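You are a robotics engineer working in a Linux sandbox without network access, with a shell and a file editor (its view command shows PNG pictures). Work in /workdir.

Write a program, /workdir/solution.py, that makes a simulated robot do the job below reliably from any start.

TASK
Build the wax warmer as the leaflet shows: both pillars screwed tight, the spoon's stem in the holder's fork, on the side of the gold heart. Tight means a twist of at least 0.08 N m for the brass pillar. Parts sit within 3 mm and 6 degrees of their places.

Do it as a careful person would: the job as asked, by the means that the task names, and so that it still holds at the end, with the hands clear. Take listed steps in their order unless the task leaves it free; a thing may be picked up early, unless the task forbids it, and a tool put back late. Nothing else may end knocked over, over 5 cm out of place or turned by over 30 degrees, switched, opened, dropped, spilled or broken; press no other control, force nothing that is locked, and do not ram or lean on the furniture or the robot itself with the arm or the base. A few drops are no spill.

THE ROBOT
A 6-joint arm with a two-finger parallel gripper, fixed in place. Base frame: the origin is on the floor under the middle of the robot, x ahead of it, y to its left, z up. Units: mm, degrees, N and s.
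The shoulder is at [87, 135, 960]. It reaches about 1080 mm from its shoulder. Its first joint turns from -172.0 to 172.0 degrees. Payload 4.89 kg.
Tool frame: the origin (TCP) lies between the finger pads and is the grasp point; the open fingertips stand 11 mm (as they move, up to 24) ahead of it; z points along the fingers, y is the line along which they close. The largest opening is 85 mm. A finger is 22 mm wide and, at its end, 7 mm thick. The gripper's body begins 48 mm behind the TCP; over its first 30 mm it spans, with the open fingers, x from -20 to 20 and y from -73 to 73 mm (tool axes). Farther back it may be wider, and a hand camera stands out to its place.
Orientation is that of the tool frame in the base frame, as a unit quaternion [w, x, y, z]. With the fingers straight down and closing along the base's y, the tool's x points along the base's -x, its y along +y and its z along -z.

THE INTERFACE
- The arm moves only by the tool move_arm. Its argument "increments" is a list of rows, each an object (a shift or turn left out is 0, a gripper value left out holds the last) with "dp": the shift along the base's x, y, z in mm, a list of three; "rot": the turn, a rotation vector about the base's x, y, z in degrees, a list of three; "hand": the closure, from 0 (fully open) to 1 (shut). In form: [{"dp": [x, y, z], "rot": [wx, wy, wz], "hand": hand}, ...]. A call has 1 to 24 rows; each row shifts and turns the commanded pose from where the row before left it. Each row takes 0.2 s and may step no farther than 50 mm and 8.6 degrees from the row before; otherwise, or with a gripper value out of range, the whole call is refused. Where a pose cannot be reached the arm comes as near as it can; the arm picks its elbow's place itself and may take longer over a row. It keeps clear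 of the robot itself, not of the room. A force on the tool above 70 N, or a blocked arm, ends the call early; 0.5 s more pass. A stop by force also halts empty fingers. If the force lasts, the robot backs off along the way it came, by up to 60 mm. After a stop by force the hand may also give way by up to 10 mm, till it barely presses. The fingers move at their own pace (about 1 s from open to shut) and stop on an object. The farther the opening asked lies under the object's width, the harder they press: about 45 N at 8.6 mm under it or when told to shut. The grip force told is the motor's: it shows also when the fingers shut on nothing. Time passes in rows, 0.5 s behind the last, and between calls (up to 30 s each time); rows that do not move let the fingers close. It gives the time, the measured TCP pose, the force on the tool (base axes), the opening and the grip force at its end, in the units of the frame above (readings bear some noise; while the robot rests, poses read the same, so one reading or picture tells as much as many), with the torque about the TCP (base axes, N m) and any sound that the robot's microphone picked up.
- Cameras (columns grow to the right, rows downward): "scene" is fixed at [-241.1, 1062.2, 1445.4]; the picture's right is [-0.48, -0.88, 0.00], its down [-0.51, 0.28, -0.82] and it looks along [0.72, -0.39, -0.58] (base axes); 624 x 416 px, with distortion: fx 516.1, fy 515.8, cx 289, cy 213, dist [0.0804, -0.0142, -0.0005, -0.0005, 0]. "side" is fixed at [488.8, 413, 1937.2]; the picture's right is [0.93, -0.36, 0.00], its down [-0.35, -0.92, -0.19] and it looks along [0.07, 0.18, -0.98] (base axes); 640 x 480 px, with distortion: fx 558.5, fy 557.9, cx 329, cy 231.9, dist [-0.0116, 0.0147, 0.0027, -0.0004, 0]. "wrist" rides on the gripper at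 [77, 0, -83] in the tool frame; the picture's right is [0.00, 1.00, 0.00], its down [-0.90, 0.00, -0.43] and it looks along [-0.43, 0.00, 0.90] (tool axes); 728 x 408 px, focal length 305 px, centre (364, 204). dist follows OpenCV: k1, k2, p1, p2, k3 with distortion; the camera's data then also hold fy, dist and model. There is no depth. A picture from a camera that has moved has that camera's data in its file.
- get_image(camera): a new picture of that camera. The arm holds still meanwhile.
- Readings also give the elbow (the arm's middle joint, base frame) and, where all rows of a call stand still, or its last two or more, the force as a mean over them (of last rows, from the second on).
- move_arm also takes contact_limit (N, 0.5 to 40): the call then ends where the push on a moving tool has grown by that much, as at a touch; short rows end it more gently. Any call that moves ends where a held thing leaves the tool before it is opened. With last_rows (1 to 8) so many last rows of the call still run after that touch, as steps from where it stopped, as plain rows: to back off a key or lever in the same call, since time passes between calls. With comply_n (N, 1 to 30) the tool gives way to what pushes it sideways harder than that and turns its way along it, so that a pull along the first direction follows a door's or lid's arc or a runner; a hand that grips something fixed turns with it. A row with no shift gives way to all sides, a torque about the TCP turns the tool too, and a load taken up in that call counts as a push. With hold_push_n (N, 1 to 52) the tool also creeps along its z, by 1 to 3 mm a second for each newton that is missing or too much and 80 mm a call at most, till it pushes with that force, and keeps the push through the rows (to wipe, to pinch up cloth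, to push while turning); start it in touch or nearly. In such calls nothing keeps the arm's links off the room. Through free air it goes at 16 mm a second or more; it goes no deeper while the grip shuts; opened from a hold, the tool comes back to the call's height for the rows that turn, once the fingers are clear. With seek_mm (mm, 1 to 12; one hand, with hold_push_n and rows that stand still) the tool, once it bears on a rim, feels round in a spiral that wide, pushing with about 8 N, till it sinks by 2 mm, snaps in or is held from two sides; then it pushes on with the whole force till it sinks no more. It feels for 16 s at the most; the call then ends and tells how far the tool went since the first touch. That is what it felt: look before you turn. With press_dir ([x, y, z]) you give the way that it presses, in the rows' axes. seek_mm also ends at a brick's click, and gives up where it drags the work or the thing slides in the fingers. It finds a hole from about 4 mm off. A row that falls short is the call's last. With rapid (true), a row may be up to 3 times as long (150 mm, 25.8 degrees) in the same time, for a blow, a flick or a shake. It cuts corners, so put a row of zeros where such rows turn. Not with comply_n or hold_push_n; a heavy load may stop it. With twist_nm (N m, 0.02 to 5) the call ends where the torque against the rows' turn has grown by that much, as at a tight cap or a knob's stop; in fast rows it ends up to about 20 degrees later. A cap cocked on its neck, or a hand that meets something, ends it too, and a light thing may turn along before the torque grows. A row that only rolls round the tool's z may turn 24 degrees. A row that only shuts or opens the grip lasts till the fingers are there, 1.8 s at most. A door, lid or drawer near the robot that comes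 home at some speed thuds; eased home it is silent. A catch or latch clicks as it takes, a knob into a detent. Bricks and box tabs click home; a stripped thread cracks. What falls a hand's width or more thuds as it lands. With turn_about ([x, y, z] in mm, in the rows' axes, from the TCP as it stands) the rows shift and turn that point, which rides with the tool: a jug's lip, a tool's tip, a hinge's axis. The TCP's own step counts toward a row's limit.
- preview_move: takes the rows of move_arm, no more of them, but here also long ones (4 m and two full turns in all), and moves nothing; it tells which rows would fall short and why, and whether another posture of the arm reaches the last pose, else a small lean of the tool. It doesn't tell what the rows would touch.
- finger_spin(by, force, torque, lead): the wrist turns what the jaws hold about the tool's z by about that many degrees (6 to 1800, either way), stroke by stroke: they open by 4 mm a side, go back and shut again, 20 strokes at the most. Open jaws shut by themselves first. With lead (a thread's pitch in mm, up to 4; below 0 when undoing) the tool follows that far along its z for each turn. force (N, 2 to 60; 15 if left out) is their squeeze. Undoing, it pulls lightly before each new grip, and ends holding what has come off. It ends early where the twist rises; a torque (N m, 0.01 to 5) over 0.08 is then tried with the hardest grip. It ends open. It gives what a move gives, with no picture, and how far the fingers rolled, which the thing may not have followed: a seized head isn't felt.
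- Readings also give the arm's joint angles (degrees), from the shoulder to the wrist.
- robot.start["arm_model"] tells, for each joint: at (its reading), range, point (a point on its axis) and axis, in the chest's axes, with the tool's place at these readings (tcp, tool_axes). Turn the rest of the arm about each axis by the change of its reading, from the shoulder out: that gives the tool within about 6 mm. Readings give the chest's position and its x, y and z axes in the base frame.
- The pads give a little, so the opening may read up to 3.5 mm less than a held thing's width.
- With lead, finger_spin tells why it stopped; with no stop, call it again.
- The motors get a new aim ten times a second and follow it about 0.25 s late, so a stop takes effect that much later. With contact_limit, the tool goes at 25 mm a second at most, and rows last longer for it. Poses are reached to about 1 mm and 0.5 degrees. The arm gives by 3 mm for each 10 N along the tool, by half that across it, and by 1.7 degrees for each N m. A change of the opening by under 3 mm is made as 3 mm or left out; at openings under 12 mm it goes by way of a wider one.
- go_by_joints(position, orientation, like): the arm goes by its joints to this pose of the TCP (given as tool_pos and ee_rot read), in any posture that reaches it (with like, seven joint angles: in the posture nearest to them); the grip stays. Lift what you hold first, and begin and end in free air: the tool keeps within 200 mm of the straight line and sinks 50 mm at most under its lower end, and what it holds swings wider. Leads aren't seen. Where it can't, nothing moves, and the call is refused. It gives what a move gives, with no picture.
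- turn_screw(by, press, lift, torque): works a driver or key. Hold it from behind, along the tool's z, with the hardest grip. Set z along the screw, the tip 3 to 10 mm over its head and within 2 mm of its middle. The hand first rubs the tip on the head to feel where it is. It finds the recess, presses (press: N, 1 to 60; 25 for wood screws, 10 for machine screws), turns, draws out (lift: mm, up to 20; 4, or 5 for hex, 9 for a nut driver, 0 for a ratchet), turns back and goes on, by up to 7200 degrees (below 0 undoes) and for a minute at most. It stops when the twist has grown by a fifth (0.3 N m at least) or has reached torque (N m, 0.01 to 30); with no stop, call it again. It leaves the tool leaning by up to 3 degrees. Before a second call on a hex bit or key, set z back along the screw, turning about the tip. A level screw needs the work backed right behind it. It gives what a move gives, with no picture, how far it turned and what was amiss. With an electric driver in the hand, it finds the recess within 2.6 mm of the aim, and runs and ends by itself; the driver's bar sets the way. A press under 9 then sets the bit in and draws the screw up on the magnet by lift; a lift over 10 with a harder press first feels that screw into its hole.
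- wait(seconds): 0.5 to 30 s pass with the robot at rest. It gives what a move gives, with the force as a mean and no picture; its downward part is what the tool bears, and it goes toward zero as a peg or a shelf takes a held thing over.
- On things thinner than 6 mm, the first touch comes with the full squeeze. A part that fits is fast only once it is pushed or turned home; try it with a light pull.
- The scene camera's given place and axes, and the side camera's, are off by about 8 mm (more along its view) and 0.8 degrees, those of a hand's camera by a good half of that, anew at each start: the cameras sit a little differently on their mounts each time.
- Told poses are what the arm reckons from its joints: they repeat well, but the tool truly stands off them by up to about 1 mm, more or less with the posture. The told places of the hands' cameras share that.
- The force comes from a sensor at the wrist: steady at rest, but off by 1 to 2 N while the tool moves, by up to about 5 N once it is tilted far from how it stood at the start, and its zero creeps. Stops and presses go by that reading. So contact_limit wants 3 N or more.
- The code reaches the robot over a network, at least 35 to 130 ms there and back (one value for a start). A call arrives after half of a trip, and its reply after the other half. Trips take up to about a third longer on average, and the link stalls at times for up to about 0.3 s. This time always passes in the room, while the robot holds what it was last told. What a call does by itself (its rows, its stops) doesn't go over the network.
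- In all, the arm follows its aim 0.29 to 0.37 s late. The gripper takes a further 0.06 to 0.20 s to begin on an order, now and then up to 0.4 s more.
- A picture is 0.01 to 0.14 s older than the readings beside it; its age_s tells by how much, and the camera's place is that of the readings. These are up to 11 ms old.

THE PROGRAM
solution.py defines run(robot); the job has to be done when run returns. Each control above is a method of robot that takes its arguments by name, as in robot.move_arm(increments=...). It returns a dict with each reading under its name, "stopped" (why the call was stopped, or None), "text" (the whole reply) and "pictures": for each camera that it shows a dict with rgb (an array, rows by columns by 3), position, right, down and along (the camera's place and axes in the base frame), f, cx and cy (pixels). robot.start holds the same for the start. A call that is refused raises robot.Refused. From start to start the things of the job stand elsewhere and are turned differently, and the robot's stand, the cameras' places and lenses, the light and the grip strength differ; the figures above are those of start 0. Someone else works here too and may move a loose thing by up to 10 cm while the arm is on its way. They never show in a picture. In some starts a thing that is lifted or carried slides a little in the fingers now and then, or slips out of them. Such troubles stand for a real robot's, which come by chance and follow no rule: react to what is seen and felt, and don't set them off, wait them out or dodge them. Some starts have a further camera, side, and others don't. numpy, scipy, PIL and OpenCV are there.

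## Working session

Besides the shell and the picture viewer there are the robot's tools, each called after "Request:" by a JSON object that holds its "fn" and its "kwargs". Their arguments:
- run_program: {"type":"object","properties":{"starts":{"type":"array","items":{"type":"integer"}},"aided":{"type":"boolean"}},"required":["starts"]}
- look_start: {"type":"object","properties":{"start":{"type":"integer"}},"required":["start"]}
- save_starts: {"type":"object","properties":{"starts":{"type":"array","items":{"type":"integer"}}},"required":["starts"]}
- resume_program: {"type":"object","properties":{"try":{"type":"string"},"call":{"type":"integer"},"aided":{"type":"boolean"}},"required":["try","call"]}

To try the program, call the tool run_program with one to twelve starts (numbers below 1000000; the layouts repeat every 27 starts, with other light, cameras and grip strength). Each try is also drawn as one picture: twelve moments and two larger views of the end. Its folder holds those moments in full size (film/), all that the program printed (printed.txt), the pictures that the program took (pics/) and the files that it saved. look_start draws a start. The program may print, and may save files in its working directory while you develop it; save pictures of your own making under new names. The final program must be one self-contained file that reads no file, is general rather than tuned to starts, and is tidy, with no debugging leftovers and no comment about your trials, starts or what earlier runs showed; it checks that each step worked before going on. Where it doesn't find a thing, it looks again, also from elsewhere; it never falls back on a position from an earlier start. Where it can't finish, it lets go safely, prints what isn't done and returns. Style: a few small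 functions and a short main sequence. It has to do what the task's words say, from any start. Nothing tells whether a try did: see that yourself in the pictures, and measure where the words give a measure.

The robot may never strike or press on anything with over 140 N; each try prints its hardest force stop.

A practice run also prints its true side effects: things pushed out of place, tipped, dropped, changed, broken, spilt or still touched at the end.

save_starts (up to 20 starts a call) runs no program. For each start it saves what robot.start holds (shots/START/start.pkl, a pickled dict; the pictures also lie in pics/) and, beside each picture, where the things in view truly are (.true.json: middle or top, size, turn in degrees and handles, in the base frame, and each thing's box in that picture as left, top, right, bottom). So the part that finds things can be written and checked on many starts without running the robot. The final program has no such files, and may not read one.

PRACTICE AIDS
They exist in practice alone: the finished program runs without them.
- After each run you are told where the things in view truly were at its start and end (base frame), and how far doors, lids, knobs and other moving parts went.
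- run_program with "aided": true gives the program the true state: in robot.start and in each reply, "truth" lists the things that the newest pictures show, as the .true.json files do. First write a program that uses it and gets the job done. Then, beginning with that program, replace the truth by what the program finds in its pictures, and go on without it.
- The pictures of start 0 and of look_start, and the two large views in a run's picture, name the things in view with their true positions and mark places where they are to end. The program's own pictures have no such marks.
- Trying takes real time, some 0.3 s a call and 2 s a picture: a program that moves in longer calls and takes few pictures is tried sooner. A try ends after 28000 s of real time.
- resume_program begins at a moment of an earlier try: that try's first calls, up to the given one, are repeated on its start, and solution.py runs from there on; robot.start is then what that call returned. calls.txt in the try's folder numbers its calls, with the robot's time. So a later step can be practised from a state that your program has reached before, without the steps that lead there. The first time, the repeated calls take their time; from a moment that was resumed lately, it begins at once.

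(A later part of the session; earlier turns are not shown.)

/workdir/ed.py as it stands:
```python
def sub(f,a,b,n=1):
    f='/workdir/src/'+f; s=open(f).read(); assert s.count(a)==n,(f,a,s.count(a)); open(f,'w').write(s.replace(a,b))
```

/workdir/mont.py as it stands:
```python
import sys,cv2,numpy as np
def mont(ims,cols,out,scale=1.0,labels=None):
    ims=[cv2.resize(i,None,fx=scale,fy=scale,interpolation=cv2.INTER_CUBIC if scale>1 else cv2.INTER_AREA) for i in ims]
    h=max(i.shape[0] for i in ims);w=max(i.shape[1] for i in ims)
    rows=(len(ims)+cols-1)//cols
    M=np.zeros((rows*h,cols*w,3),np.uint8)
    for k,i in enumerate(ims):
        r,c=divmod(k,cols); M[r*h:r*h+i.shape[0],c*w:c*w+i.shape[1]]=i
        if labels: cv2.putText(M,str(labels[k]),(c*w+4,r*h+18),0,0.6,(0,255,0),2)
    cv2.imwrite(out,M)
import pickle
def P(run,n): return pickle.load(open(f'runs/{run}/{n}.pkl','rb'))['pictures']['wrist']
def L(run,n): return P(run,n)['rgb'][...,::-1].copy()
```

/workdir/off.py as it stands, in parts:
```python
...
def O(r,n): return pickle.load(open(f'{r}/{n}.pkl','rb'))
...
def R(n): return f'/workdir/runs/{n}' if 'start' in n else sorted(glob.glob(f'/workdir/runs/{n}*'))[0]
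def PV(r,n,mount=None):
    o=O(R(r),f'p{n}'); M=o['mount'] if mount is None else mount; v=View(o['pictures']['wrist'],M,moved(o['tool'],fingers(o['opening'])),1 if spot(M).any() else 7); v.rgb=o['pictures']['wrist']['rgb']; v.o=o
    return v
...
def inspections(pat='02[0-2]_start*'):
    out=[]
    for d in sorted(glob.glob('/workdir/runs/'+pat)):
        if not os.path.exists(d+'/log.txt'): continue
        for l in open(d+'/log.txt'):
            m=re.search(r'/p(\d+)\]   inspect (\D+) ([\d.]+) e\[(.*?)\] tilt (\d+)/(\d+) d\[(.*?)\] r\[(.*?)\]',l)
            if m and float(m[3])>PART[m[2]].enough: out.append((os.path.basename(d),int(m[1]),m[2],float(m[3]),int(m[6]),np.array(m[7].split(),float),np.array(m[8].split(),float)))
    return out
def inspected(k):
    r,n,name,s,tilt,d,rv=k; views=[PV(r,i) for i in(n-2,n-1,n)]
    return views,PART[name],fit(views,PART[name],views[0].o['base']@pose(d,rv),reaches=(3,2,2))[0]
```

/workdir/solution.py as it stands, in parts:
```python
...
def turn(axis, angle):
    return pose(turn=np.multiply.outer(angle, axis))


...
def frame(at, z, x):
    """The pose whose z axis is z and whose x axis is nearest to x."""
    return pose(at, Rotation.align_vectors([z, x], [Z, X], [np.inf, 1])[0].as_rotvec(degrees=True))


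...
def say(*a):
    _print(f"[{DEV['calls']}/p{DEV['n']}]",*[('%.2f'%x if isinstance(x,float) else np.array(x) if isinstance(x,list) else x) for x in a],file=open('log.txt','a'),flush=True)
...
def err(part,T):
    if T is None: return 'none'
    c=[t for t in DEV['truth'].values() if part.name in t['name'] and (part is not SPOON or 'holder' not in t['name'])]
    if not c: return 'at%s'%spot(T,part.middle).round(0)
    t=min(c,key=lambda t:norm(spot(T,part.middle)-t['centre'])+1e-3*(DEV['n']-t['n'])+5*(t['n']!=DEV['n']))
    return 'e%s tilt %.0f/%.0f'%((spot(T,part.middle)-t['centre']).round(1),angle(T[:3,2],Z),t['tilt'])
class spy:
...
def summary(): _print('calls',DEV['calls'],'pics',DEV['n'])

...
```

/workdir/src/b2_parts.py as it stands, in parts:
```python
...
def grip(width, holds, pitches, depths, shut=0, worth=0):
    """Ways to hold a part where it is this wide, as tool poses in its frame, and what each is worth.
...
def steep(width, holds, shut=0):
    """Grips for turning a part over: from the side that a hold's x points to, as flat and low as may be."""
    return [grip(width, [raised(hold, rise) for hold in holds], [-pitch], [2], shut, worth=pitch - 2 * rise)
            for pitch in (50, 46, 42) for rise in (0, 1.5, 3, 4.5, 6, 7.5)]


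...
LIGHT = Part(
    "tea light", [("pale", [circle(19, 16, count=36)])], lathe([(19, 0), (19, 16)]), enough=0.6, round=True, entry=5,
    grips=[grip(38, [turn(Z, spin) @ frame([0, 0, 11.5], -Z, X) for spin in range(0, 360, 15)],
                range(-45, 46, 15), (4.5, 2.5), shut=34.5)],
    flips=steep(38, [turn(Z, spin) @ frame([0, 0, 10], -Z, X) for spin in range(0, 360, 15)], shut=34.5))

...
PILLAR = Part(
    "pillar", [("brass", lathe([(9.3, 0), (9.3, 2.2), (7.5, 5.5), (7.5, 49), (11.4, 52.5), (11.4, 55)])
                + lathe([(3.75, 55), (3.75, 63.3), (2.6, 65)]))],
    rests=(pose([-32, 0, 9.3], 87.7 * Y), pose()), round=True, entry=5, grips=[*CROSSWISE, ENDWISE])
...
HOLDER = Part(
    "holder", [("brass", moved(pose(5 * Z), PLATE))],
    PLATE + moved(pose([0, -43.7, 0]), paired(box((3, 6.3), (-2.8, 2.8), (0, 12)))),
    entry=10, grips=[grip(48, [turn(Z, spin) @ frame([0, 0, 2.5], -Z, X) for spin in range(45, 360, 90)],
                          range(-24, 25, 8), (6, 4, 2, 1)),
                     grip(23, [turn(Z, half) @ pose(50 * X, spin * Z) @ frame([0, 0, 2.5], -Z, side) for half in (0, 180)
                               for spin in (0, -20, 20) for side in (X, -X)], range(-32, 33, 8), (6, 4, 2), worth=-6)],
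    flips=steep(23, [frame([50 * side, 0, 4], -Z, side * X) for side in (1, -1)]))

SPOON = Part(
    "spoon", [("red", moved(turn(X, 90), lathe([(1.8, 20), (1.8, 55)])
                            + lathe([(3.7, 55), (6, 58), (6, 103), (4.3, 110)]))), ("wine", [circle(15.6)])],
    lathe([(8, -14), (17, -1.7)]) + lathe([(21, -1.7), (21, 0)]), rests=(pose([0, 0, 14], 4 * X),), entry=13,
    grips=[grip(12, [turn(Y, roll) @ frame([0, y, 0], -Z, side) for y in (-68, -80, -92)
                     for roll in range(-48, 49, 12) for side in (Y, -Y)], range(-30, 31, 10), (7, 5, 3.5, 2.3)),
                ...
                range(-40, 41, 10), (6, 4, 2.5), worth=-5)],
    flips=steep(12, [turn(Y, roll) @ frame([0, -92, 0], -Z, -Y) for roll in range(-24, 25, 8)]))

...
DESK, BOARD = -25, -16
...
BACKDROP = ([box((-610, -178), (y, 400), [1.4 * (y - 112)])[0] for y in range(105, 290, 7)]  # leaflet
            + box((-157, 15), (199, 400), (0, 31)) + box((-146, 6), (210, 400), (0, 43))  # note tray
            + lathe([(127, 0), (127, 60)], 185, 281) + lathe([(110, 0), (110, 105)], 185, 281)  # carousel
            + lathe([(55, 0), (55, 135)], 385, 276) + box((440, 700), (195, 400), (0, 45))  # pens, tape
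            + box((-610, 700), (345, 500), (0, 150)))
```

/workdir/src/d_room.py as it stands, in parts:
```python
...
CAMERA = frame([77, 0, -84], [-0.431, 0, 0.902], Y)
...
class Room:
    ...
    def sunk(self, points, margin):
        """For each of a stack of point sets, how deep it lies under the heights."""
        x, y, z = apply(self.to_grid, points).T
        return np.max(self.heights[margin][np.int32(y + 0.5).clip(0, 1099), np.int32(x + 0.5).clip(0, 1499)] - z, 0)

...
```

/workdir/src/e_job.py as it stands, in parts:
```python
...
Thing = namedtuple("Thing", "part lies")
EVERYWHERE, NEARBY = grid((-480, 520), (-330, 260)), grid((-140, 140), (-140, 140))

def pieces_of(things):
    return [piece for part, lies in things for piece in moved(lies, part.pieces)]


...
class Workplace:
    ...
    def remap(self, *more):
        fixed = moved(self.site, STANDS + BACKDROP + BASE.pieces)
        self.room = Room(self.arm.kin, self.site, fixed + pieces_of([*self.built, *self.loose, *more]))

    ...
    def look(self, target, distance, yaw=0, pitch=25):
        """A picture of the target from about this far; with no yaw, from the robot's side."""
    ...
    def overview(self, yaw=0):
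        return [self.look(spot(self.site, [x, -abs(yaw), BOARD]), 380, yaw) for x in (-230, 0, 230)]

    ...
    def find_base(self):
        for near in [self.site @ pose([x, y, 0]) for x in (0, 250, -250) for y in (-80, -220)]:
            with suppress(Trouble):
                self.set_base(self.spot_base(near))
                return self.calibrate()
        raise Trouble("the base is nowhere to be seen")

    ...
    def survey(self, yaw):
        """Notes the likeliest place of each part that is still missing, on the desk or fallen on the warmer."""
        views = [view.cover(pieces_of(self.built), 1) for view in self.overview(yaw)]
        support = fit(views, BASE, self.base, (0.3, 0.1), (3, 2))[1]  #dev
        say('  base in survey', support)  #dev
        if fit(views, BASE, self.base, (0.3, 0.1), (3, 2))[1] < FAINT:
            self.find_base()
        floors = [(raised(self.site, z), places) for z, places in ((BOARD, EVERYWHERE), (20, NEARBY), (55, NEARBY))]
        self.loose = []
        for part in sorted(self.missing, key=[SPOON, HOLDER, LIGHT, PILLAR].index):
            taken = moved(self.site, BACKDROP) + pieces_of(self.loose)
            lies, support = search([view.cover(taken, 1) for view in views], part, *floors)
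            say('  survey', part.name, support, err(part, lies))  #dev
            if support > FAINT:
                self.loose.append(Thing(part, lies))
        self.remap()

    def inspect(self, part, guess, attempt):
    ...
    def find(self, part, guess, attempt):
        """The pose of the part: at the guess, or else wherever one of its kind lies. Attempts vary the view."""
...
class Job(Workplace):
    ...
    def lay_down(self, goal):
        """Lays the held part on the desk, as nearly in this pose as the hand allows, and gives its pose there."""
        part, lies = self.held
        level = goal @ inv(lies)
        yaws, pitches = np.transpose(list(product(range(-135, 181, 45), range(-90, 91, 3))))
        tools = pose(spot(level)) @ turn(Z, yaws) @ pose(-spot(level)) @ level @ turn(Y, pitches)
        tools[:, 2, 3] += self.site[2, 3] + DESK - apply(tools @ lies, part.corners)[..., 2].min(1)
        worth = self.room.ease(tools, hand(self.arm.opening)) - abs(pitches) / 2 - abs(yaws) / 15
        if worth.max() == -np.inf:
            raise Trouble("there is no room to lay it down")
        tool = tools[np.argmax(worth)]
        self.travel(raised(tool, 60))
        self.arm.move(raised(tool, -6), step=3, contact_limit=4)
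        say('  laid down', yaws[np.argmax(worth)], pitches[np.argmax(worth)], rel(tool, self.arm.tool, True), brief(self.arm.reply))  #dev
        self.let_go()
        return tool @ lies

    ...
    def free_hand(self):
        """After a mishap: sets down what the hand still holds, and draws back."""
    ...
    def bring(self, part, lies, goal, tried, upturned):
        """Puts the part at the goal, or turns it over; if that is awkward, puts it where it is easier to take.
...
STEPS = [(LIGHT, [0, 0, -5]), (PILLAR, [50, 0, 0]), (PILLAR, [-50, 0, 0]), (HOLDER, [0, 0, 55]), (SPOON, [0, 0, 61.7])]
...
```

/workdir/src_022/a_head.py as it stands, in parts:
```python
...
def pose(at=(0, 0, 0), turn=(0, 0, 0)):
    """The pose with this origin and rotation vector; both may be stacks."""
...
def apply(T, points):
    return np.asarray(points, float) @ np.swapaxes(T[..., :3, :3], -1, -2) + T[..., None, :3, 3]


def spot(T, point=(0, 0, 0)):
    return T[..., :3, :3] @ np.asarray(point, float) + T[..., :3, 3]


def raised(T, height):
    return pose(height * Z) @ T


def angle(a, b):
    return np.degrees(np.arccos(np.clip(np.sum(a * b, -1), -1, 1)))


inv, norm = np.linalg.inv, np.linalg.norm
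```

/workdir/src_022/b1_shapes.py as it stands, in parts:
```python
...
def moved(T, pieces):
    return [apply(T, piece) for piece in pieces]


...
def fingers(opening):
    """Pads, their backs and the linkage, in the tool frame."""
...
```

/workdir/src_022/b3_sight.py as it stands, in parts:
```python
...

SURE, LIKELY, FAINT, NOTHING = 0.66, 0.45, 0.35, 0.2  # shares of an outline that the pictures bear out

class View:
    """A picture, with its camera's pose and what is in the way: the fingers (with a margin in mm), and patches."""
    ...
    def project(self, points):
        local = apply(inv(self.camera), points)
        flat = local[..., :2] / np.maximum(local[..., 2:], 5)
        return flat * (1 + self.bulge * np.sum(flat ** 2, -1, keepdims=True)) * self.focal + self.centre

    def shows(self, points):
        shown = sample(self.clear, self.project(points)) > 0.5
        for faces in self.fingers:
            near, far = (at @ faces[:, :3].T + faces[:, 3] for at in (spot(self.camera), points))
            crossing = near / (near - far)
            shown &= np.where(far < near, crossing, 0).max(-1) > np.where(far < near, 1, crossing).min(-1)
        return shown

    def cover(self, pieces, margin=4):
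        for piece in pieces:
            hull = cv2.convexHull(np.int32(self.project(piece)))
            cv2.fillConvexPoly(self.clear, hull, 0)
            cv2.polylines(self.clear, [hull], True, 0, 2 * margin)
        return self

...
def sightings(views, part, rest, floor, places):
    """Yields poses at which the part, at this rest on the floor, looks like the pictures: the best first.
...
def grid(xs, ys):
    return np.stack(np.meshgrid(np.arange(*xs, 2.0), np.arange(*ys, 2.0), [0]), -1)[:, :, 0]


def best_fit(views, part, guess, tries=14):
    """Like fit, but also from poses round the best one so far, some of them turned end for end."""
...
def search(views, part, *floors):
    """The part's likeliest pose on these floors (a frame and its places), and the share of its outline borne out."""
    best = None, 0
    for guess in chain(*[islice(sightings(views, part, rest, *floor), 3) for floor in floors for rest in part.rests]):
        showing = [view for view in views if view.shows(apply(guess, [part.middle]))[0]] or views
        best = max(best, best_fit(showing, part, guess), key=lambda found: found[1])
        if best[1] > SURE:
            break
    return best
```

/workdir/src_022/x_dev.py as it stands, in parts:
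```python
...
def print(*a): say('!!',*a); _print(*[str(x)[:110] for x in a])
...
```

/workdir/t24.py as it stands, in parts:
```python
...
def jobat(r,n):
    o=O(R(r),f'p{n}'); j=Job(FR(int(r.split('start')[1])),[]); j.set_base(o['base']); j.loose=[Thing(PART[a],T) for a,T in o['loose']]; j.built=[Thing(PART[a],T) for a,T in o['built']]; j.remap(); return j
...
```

View /workdir/v/a.png

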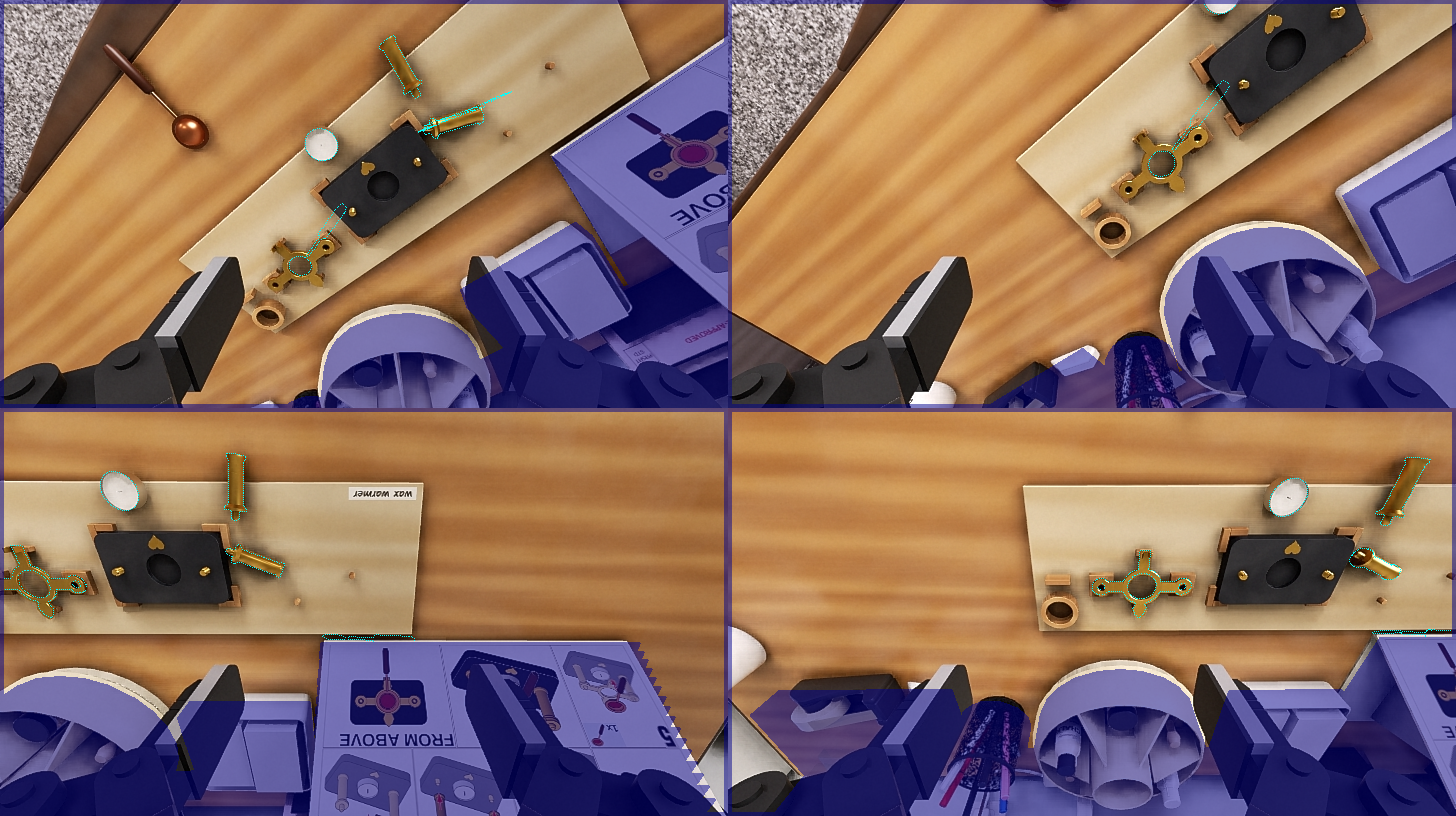

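```bash
cd /workdir; cat > t22.py <<'E'
from off import *
for r,ns in(('024_start1',(22,23,24)),('024_start1',(34,35,36)),('024_start7',(22,23,24)),('024_start12',(22,23,24))):
    vs=[PV(r,n) for n in ns]; site=vs[0].o['site']
    for v in vs: v.cover(moved(site,BACKDROP),1)
    print(r,ns,[spot(inv(site),t['centre']).round() for v in vs for t in v.o['truth'] if 'melting' in t['name']][:1])
    for g in islice(sightings(vs,SPOON,SPOON.rests[0],raised(site,BOARD),EVERYWHERE),6):
        sh=[v for v in vs if v.shows(apply(g,[SPOON.middle]))[0]] or vs
        T,s=best_fit(sh,SPOON,g); print('   ',spot(inv(site)@g,SPOON.middle).round(),len(sh),'%.2f'%s,spot(inv(site)@T,SPOON.middle).round(),round(angle(T[:3,2],Z)))
E
python3 t22.py; python3 sm.py 024 7,12 'inspect (holder|tea)|survey holder|!! [ht]|gripped|laid' | cut -c1-130 | grep -v nowhere | sed -n '5,30p'
```

```text
024_start1 (22, 23, 24) [array([ 133., -241.,  -17.])]
    [313.  50.  -9.] 2 0.36 [312.  47.  -4.] 4
    [123.   7.  -9.] 2 0.41 [122.   9. -12.] 6
    [ 394. -284.   -9.] 2 0.39 [ 384. -274.    7.] 38
    [ 132. -229.   -9.] 2 0.58 [ 138. -244.  -25.] 27
    [ 446. -284.   -9.] 1 0.43 [ 425. -271.    4.] 52
    [ 356. -284.   -9.] 2 0.34 [ 346. -273.    3.] 70
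024_start1 (34, 35, 36) [array([ 133., -241.,  -17.])]
    [ 142. -233.   -9.] 1 0.72 [ 144. -235.    1.] 28
    [205.  35.  -9.] 2 0.41 [208.  31.  -6.] 6
    [311.  48.  -9.] 2 0.29 [312.  47.  -3.] 6
    [286. 182.  -9.] 1 0.33 [301. 198.   7.] 65
    [-206.   94.   -9.] 2 0.60 [-208.   97.  -19.] 72
    [ 136. -334.   -9.] 3 0.22 [ 115. -359.  -42.] 33
024_start7 (22, 23, 24) [array([  -1., -241.,  -16.])]
    [313.  50.  -9.] 1 0.35 [311.  45.  -1.] 4
    [207.  37.  -9.] 2 0.44 [207.  32.  -7.] 5
    [  -4. -229.   -9.] 2 0.53 [   2. -247.  -26.] 22
    [ 392. -284.   -9.] 2 0.37 [ 384. -276.    1.] 52
    [ 362. -286.   -9.] 2 0.37 [ 381. -288.  -25.] 50
    [562. 182.  -9.] 1 0.23 [545. 180. -14.] 21
024_start12 (22, 23, 24) [array([  -7., -238.,  -17.])]
    [  -4. -234.   -9.] 2 0.64 [  -6. -236.  -16.] 4
    [162. -87.  -9.] 3 0.36 [161. -87. -14.] 5
    [313.  50.  -9.] 2 0.42 [311.  47.  -1.] 5
    [ 398. -282.   -9.] 2 0.40 [ 401. -283.  -13.] 43
    [ 450. -284.   -9.] 1 0.49 [ 477. -294.  -44.] 55
    [ 360. -284.   -9.] 2 0.38 [ 363. -282.  -11.] 37
[105/p21]   laid down 0 -75 d[ 0.5 -0.4 -1.1] r[-0.1 -0.2 -0.1]  opening: 12.3 |  CONTACT
[120/p24]   survey holder 0.69 e[ 2.5  0.1 -4.4] tilt 1/0
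[139/p28]   gripped d[-1.   0.2 -0.6] r[0.  0.2 0.1]  opening: 12.3 | 
[145/p28]   laid down 0 -69 d[ 0.3  0.  -0.4] r[ 0.  -0.1 -0.1]  opening: 12.3 |  CONTACT
[162/p31]   survey holder 0.29 e[-11.8  24.    4.5] tilt 67/0
[190/p37]   survey holder 0.67 e[ 1.9 -0.  -2.5] tilt 2/0
[214/p43]   survey holder 0.34 e[-254.7  277.1    3.7] tilt 37/0
[230/p46]   survey holder 0.71 e[ 1.9  0.  -2.8] tilt 1/0
[242/p49]   inspect holder 0.70 e[ 1.5  0.3 -0.9] tilt 1/0 d[165.3  19.7  -9. ] r[-0.4  0.7  0. ]
[249/p50]   gripped d[-1.   0.9 -3.6] r[-0.1  0.1  0.2]  opening: 0.0 | 
[249/p50] !! holder the fingers did not close on it as they should
[265/p53]   survey holder 0.70 e[ 3.2  0.8 -4.6] tilt 1/0
[277/p56]   inspect holder 0.67 e[ 1.9  0.9 -0.6] tilt 1/0 d[168.8  19.7  -8.7] r[-0.2  0.5 -0.2]
[284/p57]   gripped d[-0.6  0.5 -3.2] r[-0.3  0.2  0.1]  opening: 0.0 | 
[284/p57] !! holder the fingers did not close on it as they should
[300/p60]   survey holder 0.28 e[-242.4  288.1    5.3] tilt 35/0
[316/p63]   survey holder 0.71 e[ 2.3 -0.1 -2.3] tilt 3/0
[328/p66]   inspect holder 0.65 e[ 1.7  0.2 -0.2] tilt 1/0 d[172.6  19.8  -8.3] r[-0.3  0.5  0.1]
[335/p67]   gripped d[-0.9  0.7 -3.6] r[ 0.1 -0.3 -0. ]  opening: 0.0 | 
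[335/p67] !! holder the fingers did not close on it as they should
[351/p70]   survey holder 0.70 e[ 4.4  0.6 -4.4] tilt 4/0
[363/p73]   inspect holder 0.66 e[ 2.1  0.5 -0.6] tilt 1/0 d[174.8  19.6  -8.7] r[-0.1  0.5  0.2]
[370/p74]   gripped d[-1.9  0.3 -3.3] r[ 0.   0.  -0.4]  opening: 0.0 |  the held thing left the tool
[370/p74] !! holder the fingers did not close on it as they should
[386/p77]   survey holder 0.29 e[-14.5  13.7   7.6] tilt 46/0
[398/p80]   inspect tea light 0.89 e[ 0.2 -0.1  0.8] tilt 4/0 d[-289.3  -26.6  -15.3] r[  -2.7    4.9 -174.8]
```

```bash
cd /workdir; cat > t26.py <<'E'
from t24 import *
def cover(j,targets,dist):
    pic=O(R('024_start1'),'p1')['pictures']['wrist']; G=grid((-450,450),(-280,200))[::5,::5]; P=apply(j.site,G+[0,0,-15]); ok=np.zeros(G.shape[:2],bool)
    for x,y,yaw in targets:
        got=[]; j.travel=lambda T,o=None:got.append(T); j.picture=lambda:None; j.look(spot(j.site,[x,y,BOARD]),dist,yaw)
        C=got[0]@CAMERA; v=View(dict(pic,position=spot(C),along=C[:3,2],right=C[:3,0]),pose(),moved(got[0],fingers(85)),1)
        m=np.all([v.shows(P+d) for d in(0*X,25*X,-25*X,25*Y,-25*Y)],0); ok|=m&(norm(P-spot(C),axis=-1)<560)
    free=j.room.sunk(P.reshape(-1,1,3)+[0,0,1],4).reshape(ok.shape)<0
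    return ok,free
for r in('022_start18','022_start5'):
    j=jobat(r,14); j.loose=[]; j.remap(); maps=[]
    for name,t,d in(('now0',[(x,0,0) for x in(-230,0,230)],380),('now40',[(x,-40,40) for x in(-230,0,230)],380),('now-40',[(x,-40,-40) for x in(-230,0,230)],380),
        ('y-90',[(x,-90,0) for x in(-230,0,230)],380),('zig',[(-280,-110,0),(-100,20,0),(0,-130,0),(120,20,0),(280,-110,0)],380),('zig4',[(-230,-110,0),(-80,20,0),(80,20,0),(230,-110,0)],380)):
        ok,free=cover(j,t,d); print(r,name,'%.2f'%ok[free].mean()); maps.append([''.join('#' if not f else '.' if o else 'x' for o,f in zip(a[::2],b[::2])) for a,b in zip(ok[::-4],free[::-4])])
    if r[-1]=='8':
        for rows in zip(*[maps[i] for i in(0,3,4,5)]): print(' | '.join(rows))
E
python3 t26.py
```

```text
022_start18 now0 0.65
022_start18 now40 0.90
022_start18 now-40 0.90
022_start18 y-90 0.83
022_start18 zig 0.97
022_start18 zig4 0.92
##############..............#########....xxxx | ##############..............#########.....xxx | ##############..............#########........ | ##############..............#########...x..xx
##############...........................xxxx | ##############...........................xxxx | ##############............................... | ##############...............................
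##############............................... | ##############...........................xxxx | ##############............................... | ##############...............................
...................................###....... | xxxxx......x.......................###...xxxx | ...................................###....... | ...................................###.......
...................########.##...##.#........ | .xxxx..............########.##...##.#....xxxx | ...................########.##...##.#........ | ...................########.##...##.#........
...................########....#............. | ...................########....#............. | ...................########....#............. | ...................########....#.............
...................##....##.................. | ...................##....##.................. | ...................##....##.................. | ...................##....##..................
............................................. | ............................................. | ............................................. | .............................................
............................................. | ............................................. | ............................................. | .............................................
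xxxxxxxxxxxxxxxxxxxxxxxxxxxxxxxxxxxxxxxxxxxxx | ............................................. | ............................................. | .............................................
xxxxxxxxxxxxxxxxxxxxxxxxxxxxxxxxxxxxxxxxxxxxx | ............................................. | ............................................. | .............................................
xxxxxxxxxxxxxxxxxxxxxxxxxxxxxxxxxxxxxxxxxxxxx | xxxxxxxxxxxxxxxxxxxxxxxxxxxxxxxxxxxxxxxxxxxxx | ............................................. | .............................................
022_start5 now0 0.65
022_start5 now40 0.90
022_start5 now-40 0.90
022_start5 y-90 0.83
022_start5 zig 0.97
022_start5 zig4 0.92/workdir/src/b3_sight.py:34: RuntimeWarning: divide by zero encountered in divide
  crossing = near / (near - far)
```

```bash
cd /workdir; python3 - <<'E'
from ed import sub
sub('b2_parts.py','''    """Grips for turning a part over: from the side that a hold's x points to, as flat and low as may be."""
    return [grip(width, [raised(hold, rise) for hold in holds], [-pitch], [2], shut, worth=pitch - 2 * rise)
            for pitch in (50, 46, 42) for rise in (0, 1.5, 3, 4.5, 6, 7.5)]
''','''    """Grips for turning a part over: from where a hold's x points, with the pads' lower corners under the hold."""
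    return [grip(width, [hold @ pose(depth * Z, -pitch * Y) @ pose(-11 * X) for hold in holds], [0], [0], shut,
                 worth=pitch + 3 * depth) for pitch in (50, 46, 42) for depth in (7, 5.5, 4, 2.5, 1.5)]
''')
sub('b2_parts.py','@ frame([0, 0, 10], -Z, X) for spin in range(0, 360, 15)], shut=34.5))','@ frame([4, 0, 9], -Z, X) for spin in range(0, 360, 15)], shut=34.5))')
sub('b2_parts.py','frame([50 * side, 0, 4], -Z, side * X)','frame([50 * side, 0, 2.5], -Z, side * X)')
sub('b2_parts.py','frame([0, -92, 0], -Z, -Y)','frame([0, -95, 0], -Z, -Y)')
sub('e_job.py','''        level = goal @ inv(lies)
        yaws, pitches = np.transpose(list(product(range(-135, 181, 45), range(-90, 91, 3))))
        tools = pose(spot(level)) @ turn(Z, yaws) @ pose(-spot(level)) @ level @ turn(Y, pitches)
''','''        yaws, pitches = np.transpose(list(product(range(-135, 181, 45), range(-90, 91, 3))))
        tools = turn(Z, yaws) @ goal @ inv(lies) @ turn(Y, pitches)
        tools[:, :3, 3] += spot(goal, part.middle) - spot(tools @ lies, part.middle)
''')
sub('b3_sight.py','islice(sightings(views, part, rest, *floor), 3)','islice(sightings(views, part, rest, *floor), 5)')
sub('e_job.py','''        return [self.look(spot(self.site, [x, -abs(yaw), BOARD]), 380, yaw) for x in (-230, 0, 230)]''',
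'''        places = (-280, -110), (-100, 20), (0, -130), (120, 20), (280, -110)
        return [self.look(spot(self.site, [x, y, BOARD]), 380, yaw) for x, y in places]''')
sub('e_job.py','grid((-480, 520), (-330, 260))','grid((-480, 520), (-310, 260))')
sub('e_job.py','''        self.loose = []
        for part in sorted(self.missing, key=[SPOON, HOLDER, LIGHT, PILLAR].index):
            taken = moved(self.site, BACKDROP) + pieces_of(self.loose)
            lies, support = search([view.cover(taken, 1) for view in views], part, *floors)
            say('  survey', part.name, support, err(part, lies))  #dev
            if support > FAINT:
                self.loose.append(Thing(part, lies))
''','''        self.loose = []
        for part in sorted(self.missing, key=[SPOON, HOLDER, LIGHT, PILLAR].index):
            lies, support = search(views, part, *floors)
            say('  survey', part.name, support, err(part, lies))  #dev
            if support > FAINT:
                self.loose.append(Thing(part, lies))
            if support > CLEAR:
                views = [view.cover(moved(lies, part.pieces), 1) for view in views]
''')
sub('e_job.py','''        floors = [(raised''','''        views = [view.cover(moved(self.site, BACKDROP), 1) for view in views]
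        floors = [(raised''')
sub('b3_sight.py','SURE, LIKELY, FAINT, NOTHING = 0.66, 0.45, 0.35, 0.2','SURE, CLEAR, LIKELY, FAINT, NOTHING = 0.66, 0.55, 0.45, 0.35, 0.2')
sub('b3_sight.py','crossing = near / (near - far)','crossing = near / (near - far + 1e-12)')
E
cat > flip_test.txt <<'E'

def run(robot):
    robot = spy(robot)
    job = Job(robot, [part for part, _ in STEPS])
    job.find_base()
    for part in (HOLDER, LIGHT, SPOON):
        guess=None; flips=0
        for attempt in range(7):
            try:
                lies=job.find(part,guess,0)
                if flips==2: break
                guess=job.bring(part,lies,lies,[],True)
                if abs(guess[2,2])<.9: flips+=1; guess=None
            except Trouble as t:
                print(part.name,t); guess=None
                with suppress(Trouble): job.free_hand()
    summary()
E
./build.sh; cat flip_test.txt >> solution.py
```

```text
990 solution.py
```

Request:
{"fn": "run_program", "kwargs": {"starts": [2,7,12], "aided": true}}

```text
start 2: the program ran to its end; ended at 1050 s after 767 calls; force stops 0; side effects: none; picture: runs/025_start2/film.png
truly, at the start (base frame, mm): tea light middle [554.0, 757.0, 767.0], turned 128.0 degrees; brass spoon holder middle [691.0, 514.0, 773.0], turned -45.0 degrees; copper melting spoon middle [759.0, 436.0, 773.0], turned -45.0 degrees; brass pillar middle [356.0, 725.0, 769.0], turned 157.0 degrees; brass pillar middle [474.0, 690.0, 769.0], turned -147.0 degrees; iron warmer base middle [562.0, 619.0, 772.0], turned -45.0 degrees
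truly, at the end (base frame, mm): tea light middle [537.0, 387.0, 769.0], turned 13.0 degrees; brass spoon holder middle [432.0, 531.0, 756.0], turned -86.0 degrees; copper melting spoon middle [206.0, 659.0, 759.0], turned 135.0 degrees; brass pillar middle [358.0, 729.0, 769.0], turned 78.0 degrees; brass pillar middle [472.0, 693.0, 769.0], turned 133.0 degrees; iron warmer base middle [562.0, 619.0, 772.0], turned -45.0 degrees; wax warmer board middle [562.0, 619.0, 762.0], turned -45.0 degrees
truly, parts that move: tool carousel turntable turns from 0 (shut) to 360 (open) degrees: -0 at the start, -0 to -0 on the way, -0 at the end; desk top right drawer slides from 0 (shut) to 330 (open) mm: 0 at the start, 0 to 0 on the way, 0 at the end; desk middle drawer slides from 0 (shut) to 330 (open) mm: 0 at the start, 0 to 0 on the way, 0 at the end; desk top left drawer slides from 0 (shut) to 330 (open) mm: 0 at the start, 0 to 0 on the way, 0 at the end
holder stopped in row 5: the held thing left the tool; the commanded pose is now the measured one
tea light it is nowhere to be seen
tea light it is nowhere to be seen
tea light it is nowhere to be seen
tea light it is nowhere to be seen
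tea light it is nowhere to be seen
tea light it is nowhere to be seen
spoon stopped in row 4: the held thing left the tool; the commanded pose is now the measured one
spoon stopped in row 10: the held thing left the tool; the commanded pose is now the measured one
spoon there is no room for the hand
spoon it is nowhere to be seen
spoon there is no room for the hand
calls 767 pics 159

start 7: the program ran to its end; ended at 822 s after 542 calls; force stops 0; side effects: none; picture: runs/025_start7/film.png
truly, at the start (base frame, mm): tea light middle [480.0, 733.0, 767.0], turned -170.0 degrees; brass spoon holder middle [833.0, 444.0, 773.0], turned -45.0 degrees; copper melting spoon middle [893.0, 331.0, 764.0], turned 107.0 degrees; brass pillar middle [576.0, 744.0, 769.0], turned -57.0 degrees; brass pillar middle [496.0, 633.0, 768.0], turned -179.0 degrees
truly, at the end (base frame, mm): 
truly, parts that move: desk middle drawer slides from 0 (shut) to 330 (open) mm: 0 at the start, 0 to 0 on the way, 0 at the end; tool carousel turntable turns from 0 (shut) to 360 (open) degrees: -0 at the start, -0 to -0 on the way, -0 at the end; desk top left drawer slides from 0 (shut) to 330 (open) mm: 0 at the start, 0 to 0 on the way, 0 at the end; desk bottom left drawer slides from 0 (shut) to 330 (open) mm: 0 at the start, 0 to 0 on the way, 0 at the end
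tea light it is nowhere to be seen
tea light it is nowhere to be seen
calls 542 pics 110

start 12: the program ran to its end; ended at 731 s after 549 calls; force stops 0; side effects: none; picture: runs/025_start12/film.png
truly, at the start (base frame, mm): tea light middle [281.0, 797.0, 767.0], turned 149.0 degrees; brass spoon holder middle [545.0, 435.0, 771.0], turned -163.0 degrees; copper melting spoon middle [674.0, 355.0, 762.0], turned 93.0 degrees; brass pillar middle [529.0, 727.0, 760.0], turned 27.0 degrees; brass pillar middle [341.0, 778.0, 769.0], turned 12.0 degrees
truly, at the end (base frame, mm): tea light middle [235.0, 560.0, 769.0], turned 135.0 degrees; brass spoon holder middle [335.0, 450.0, 756.0], turned -50.0 degrees; copper melting spoon middle [102.0, 623.0, 757.0], turned -35.0 degrees; brass pillar middle [529.0, 727.0, 760.0], turned 27.0 degrees; brass pillar middle [341.0, 778.0, 769.0], turned 12.0 degrees; iron warmer base middle [456.0, 583.0, 772.0], turned -45.0 degrees; wax warmer board middle [456.0, 583.0, 762.0], turned -45.0 degrees; wax warmer leaflet middle [324.0, 1002.0, 883.0], turned -45.0 degrees
truly, parts that move: tool carousel turntable turns from 0 (shut) to 360 (open) degrees: -0 at the start, -0 to -0 on the way, -0 at the end; desk top left drawer slides from 0 (shut) to 330 (open) mm: 0 at the start, 0 to 0 on the way, 0 at the end; desk middle drawer slides from 0 (shut) to 330 (open) mm: 0 at the start, 0 to 0 on the way, 0 at the end
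holder stopped in row 18: the held thing left the tool; the commanded pose is now the measured one
tea light it is nowhere to be seen
calls 549 pics 111
```

```bash
cd /workdir; python3 sm.py 025 2,7,12 'inspect|!!|plan|laid' | sed -E 's/ r\[[^]]*\]//; s/grasp.*//; s/opening: //; s/stopped in row.*//; s/^\[[0-9]+\///' | cut -c1-105 | awk '{printf "%s%s", $0, (/inspect/ ? "" : "")"\n"}' | sed -E 's/ +/ /g' | awk '/inspect/{printf "\n%s",$0;next}{sub(/^p[0-9]+\]/,"");printf " |%s",$0}' | cut -c1-200
```

```text
p20] inspect holder 0.71 e[1.8 1.8 0.7] tilt 1/0 d[164.8 20.1 -8. ] | plan [69.05 -inf] tilt 44.89 44.89 open 34  | !! holder the held thing left the tool
p29] inspect holder 0.70 e[2.1 1.7 0.9] tilt 1/0 d[155.4 20.2 -7.9] | plan [71.85 -inf] tilt 48.91 48.91 open 34  | laid down 0 -78 d[-0.2 -0.7 -0.9] 22.7 | CONTACT
p38] inspect holder 0.77 e[2.4 1.6 8. ] tilt 5/175 d[ -53.5 -185.2 -20.7] | plan [77.8 -inf] tilt 45.74 45.74 open 34  | laid down -45 -69 d[-0.6 0.6 0. ] 22.7 | CONTACT
p47] inspect holder 0.77 e[ 2.9 -0.7 1.6] tilt 1/0 d[ -27.5 -152.1 -24.2]
p55] inspect tea light 0.91 e[ 0. -0.9 1.6] tilt 1/0 d[-103. 91.7 -15.2] | plan [85.35 -inf] tilt 48.91 48.91 open 49  | laid down -45 -69 d[-1.4 -0.2 -1.7] 37.5 | CONTACT
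p64] inspect tea light 0.51 e[ 0.1 -3.9 -1. ] tilt 54/90 d[ 154.5 -186.6 -12.6] | !! tea light it is nowhere to be seen
p72] inspect tea light 0.52 e[ 0.1 -3.8 -0.6] tilt 53/90 d[ 154.6 -186.4 -12.2] | !! tea light it is nowhere to be seen
p80] inspect tea light 0.53 e[ 0.5 -3.7 -0.8] tilt 54/90 d[ 154.8 -185.9 -12.3] | !! tea light it is nowhere to be seen
p88] inspect tea light 0.53 e[ 1.5 -6.6 -1.7] tilt 62/90 d[ 157.9 -188.3 -12.2] | !! tea light it is nowhere to be seen
p96] inspect tea light 0.52 e[ 0.5 -3.9 -1.3] tilt 53/90 d[ 154.9 -186.2 -12.8] | !! tea light it is nowhere to be seen
p104] inspect tea light 0.52 e[ 0.5 -3.6 -1.7] tilt 54/90 d[ 154.7 -186.1 -13.3] | !! tea light it is nowhere to be seen
p112] inspect spoon 0.90 e[-0.5 0.1 1. ] tilt 0/0 d[267.9 54.7 2. ] | plan [85.1 -inf] tilt 49.69 49.69 open 23  | !! spoon the held thing left the tool
p121] inspect spoon 0.85 e[-0.3 -0.5 1.1] tilt 13/14 d[270. 33.3 15. ] | plan [ -inf 31.17] tilt 4.42 6.00 open 23  | laid down 0 0 d[ 0.4 -0.2 0.3] 12.4 | CONTACT
p125] inspect spoon 0.91 e[-0.4 -0.8 1.8] tilt 4/4 d[-279.2 -131.1 -9.8] | plan [78.2 -inf] tilt 46.11 46.11 open 23  | !! spoon the held thing left the tool
p134] inspect spoon 0.80 e[-0.3 -0.7 1.2] tilt 4/4 d[-278.5 -159.4 -10.3] | plan [78.16 -inf] tilt 46.23 46.23 open 23  | laid down 0 -75 d[-0.9 -0.4 -1.2] 12.4 | CONTACT
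p143] inspect spoon 0.46 e[-52.1 -57.2 1.1] tilt 55/175 d[-279.7 -344.6 -9.6] | !! spoon there is no room for the hand
p151] inspect spoon 0.30 e[ 214.7 -175.1 -3.4] tilt 7/4 d[ -28. -153.8 -18.5] | !! spoon it is nowhere to be seen
p159] inspect spoon 0.45 e[-51.8 -56.8 2. ] tilt 56/175 d[-279.8 -343.9 -7.6] | !! spoon there is no room for the hand
p20] inspect holder 0.69 e[ 1.3 0.3 -0.5] tilt 1/0 d[165.2 19.7 -9. ] | plan [65.94 -inf] tilt 45.26 45.26 open 34  | laid down 0 -60 d[-0.3 0.7 -6.2] 22.7 | 
p29] inspect holder 0.76 e[3.4 0.7 6.8] tilt 5/175 d[ 13.3 -172.2 -21.7] | plan [73.25 -inf] tilt 45.91 45.91 open 34  | laid down 45 -69 d[-0.6 -0.4 -1.5] 22.7 | CONTACT
p38] inspect holder 0.70 e[0.4 1.4 0.4] tilt 1/0 d[ -18.4 -196.9 -25.2]
p46] inspect tea light 0.88 e[ 1.2 -0.1 -0.4] tilt 4/0 d[-288. -26.2 -16.9] | plan [85.88 -inf] tilt 47.16 47.16 open 49  | laid down 0 -78 d[-0. 0.9 -0.3] 37.2 | CONTACT
p55] inspect tea light 0.59 e[-0.2 -0.4 -1.5] tilt 44/90 d[ 145.8 -169.8 -13.7] | !! tea light it is nowhere to be seen
p63] inspect tea light 0.34 e[330.4 -46.2 44. ] tilt 8/0 d[-22.2 173.8 27.5] | !! tea light it is nowhere to be seen
p71] inspect tea light 0.60 e[ 5.9 -2.5 -3. ] tilt 63/90 d[ 153.4 -166.8 -13.2] | plan [92.39 -inf] tilt 13.82 13.82 open 49  | laid down 45 -69 d[ 0.5 -0.2 0.7] 38.1 | CONTACT
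p80] inspect tea light 0.97 e[ -5.3 -6.9 -12.3] tilt 0/90 d[ 142.6 -181.8 -26.8]
p88] inspect spoon 0.90 e[-0.1 -1.3 0.9] tilt 6/7 d[267.5 -58.6 -1.8] | plan [ -inf 25.49] tilt 3.82 6.22 open 53  | laid down 0 0 d[-0.2 0.5 -0.8] 41.2 | CONTACT
p92] inspect spoon 0.88 e[-512.5 290.7 -6.2] tilt 4/7 d[-280.4 -132.3 -10.6] | plan [78.24 -inf] tilt 45.98 45.98 open 23  | laid down 45 -75 d[ 0.2 0.4 -1. ] 12.3 | CONTACT
p101] inspect spoon 0.62 e[-509.4 241.9 -11.3] tilt 32/7 d[-275.7 -177.1 -22.7] | plan [83.27 -inf] tilt 42.30 42.30 open 23  | laid down 0 -75 d[-0.2 -0.1 0.8] 12.3 | CONTACT
p110] inspect spoon 0.76 e[-546.4 249.5 -6.5] tilt 4/7 d[-291.4 -188.3 -10.9]
p20] inspect holder 0.74 e[ 0.4 -3.3 0. ] tilt 7/7 d[170.3 -42.8 -10.3] | plan [61.12 -inf] tilt 48.01 48.01 open 34  | laid down -45 -66 d[ 0.7 0.3 -6.5] 21.7 | 
p29] inspect holder 0.68 e[ 2.8 -0.3 6.8] tilt 3/175 d[ 0.8 -142.6 -21.5] | plan [76.08 -inf] tilt 49.75 49.75 open 34  | !! holder the held thing left the tool
p38] inspect holder 0.63 e[2.1 0.5 7.2] tilt 2/175 d[ 108.1 -219.5 -21.2] | plan [77.85 -inf] tilt 45.59 45.59 open 34  | laid down 0 -60 d[-0.1 -0.6 -6.1] 23.2 | 
p47] inspect holder 0.70 e[2.1 0.7 1.2] tilt 1/0 d[ 9.7 -177.6 -24.1]
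p55] inspect tea light 0.94 e[-0.9 -0.8 1.4] tilt 1/0 d[-275.2 26.1 -14.9] | plan [85.21 -inf] tilt 49.32 49.32 open 49  | laid down 45 -69 d[-0.5 0.3 0.5] 37.6 | CONTACT
p64] inspect tea light 0.66 e[ 0.3 -1.3 1.3] tilt 87/90 d[-139.6 -175.7 -5.4] | plan [88.42 -inf] tilt 37.83 37.83 open 49  | laid down 0 -81 d[-0.4 -0.2 0.9] 37.2 | CONTACT
p73] inspect tea light 0.58 e[ 4.4 5.4 -3.2] tilt 63/90 d[-140.7 -158.5 -13.2] | !! tea light it is nowhere to be seen
p81] inspect tea light 0.62 e[ 9.8 10.5 -0.4] tilt 86/90 d[-140.4 -150.2 -7.3]
p89] inspect spoon 0.92 e[-0.2 -0. 1.2] tilt 9/9 d[286.4 -39.2 -1.4] | plan [-inf 30.2] tilt 1.22 6.00 open 23  | laid down 0 0 d[ 0.3 0.4 -1.1] 12.5 | CONTACT
p93] inspect spoon 0.91 e[-0.2 -0.7 0.2] tilt 4/4 d[-280.2 -131.4 -10.9] | plan [78.17 -inf] tilt 46.19 46.19 open 23  | laid down 0 -75 d[-0.6 -0.7 -0.1] 12.5 | CONTACT
p102] inspect spoon 0.72 e[-0.2 -1.1 -7.1] tilt 6/175 d[-280.5 -180.6 -23. ] | plan [86.35 -inf] tilt 45.59 45.59 open 23  | laid down 0 -69 d[-0.1 0.7 0.5] 12.5 | CONTACT
p111] inspect spoon 0.86 e[ 0.3 -0. 0.7] tilt 4/4 d[-285.5 -178.6 -10.4]
```

```bash
cd /workdir; cat > t22.py <<'E'
from off import *
def crop(r,n,name,h):
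    v=PV(r,n); ts=[t for t in v.o['truth'] if name in t['name']]
    t=min(ts,key=lambda t:norm(v.project(np.array([t['centre']]))[0]-v.centre)); u=v.project(np.array([t['centre']]))[0]
    return cv2.resize(cv2.getRectSubPix(v.rgb[...,::-1].copy(),(2*h,2*h),tuple(map(float,u))),(200,200),interpolation=cv2.INTER_CUBIC)
def fork(k):
    views,part,T=inspected(k)
    return [cv2.resize(cv2.getRectSubPix(v.rgb[...,::-1].copy(),(56,56),tuple(map(float,v.project(apply(T,[[0,-41,4]]))[0]))),(200,200),interpolation=cv2.INTER_CUBIC) for v in views]
K={(k[0],k[1]):k for k in inspections('025_start*')}
rows=[[crop('025_start2',n,'tea light',45) for n in(62,63,64)]+[crop('025_start12',n,'tea light',45) for n in(62,63,64)]]
rows+=[fork(K[r,a])+fork(K[r,b]) for r,a,b in(('025_start2',47,38),('025_start7',38,29),('025_start12',20,38))]
cv2.imwrite('v/a.png',np.vstack([np.hstack(x) for x in rows]))
E
python3 t22.py
```

```text
(no output)
```

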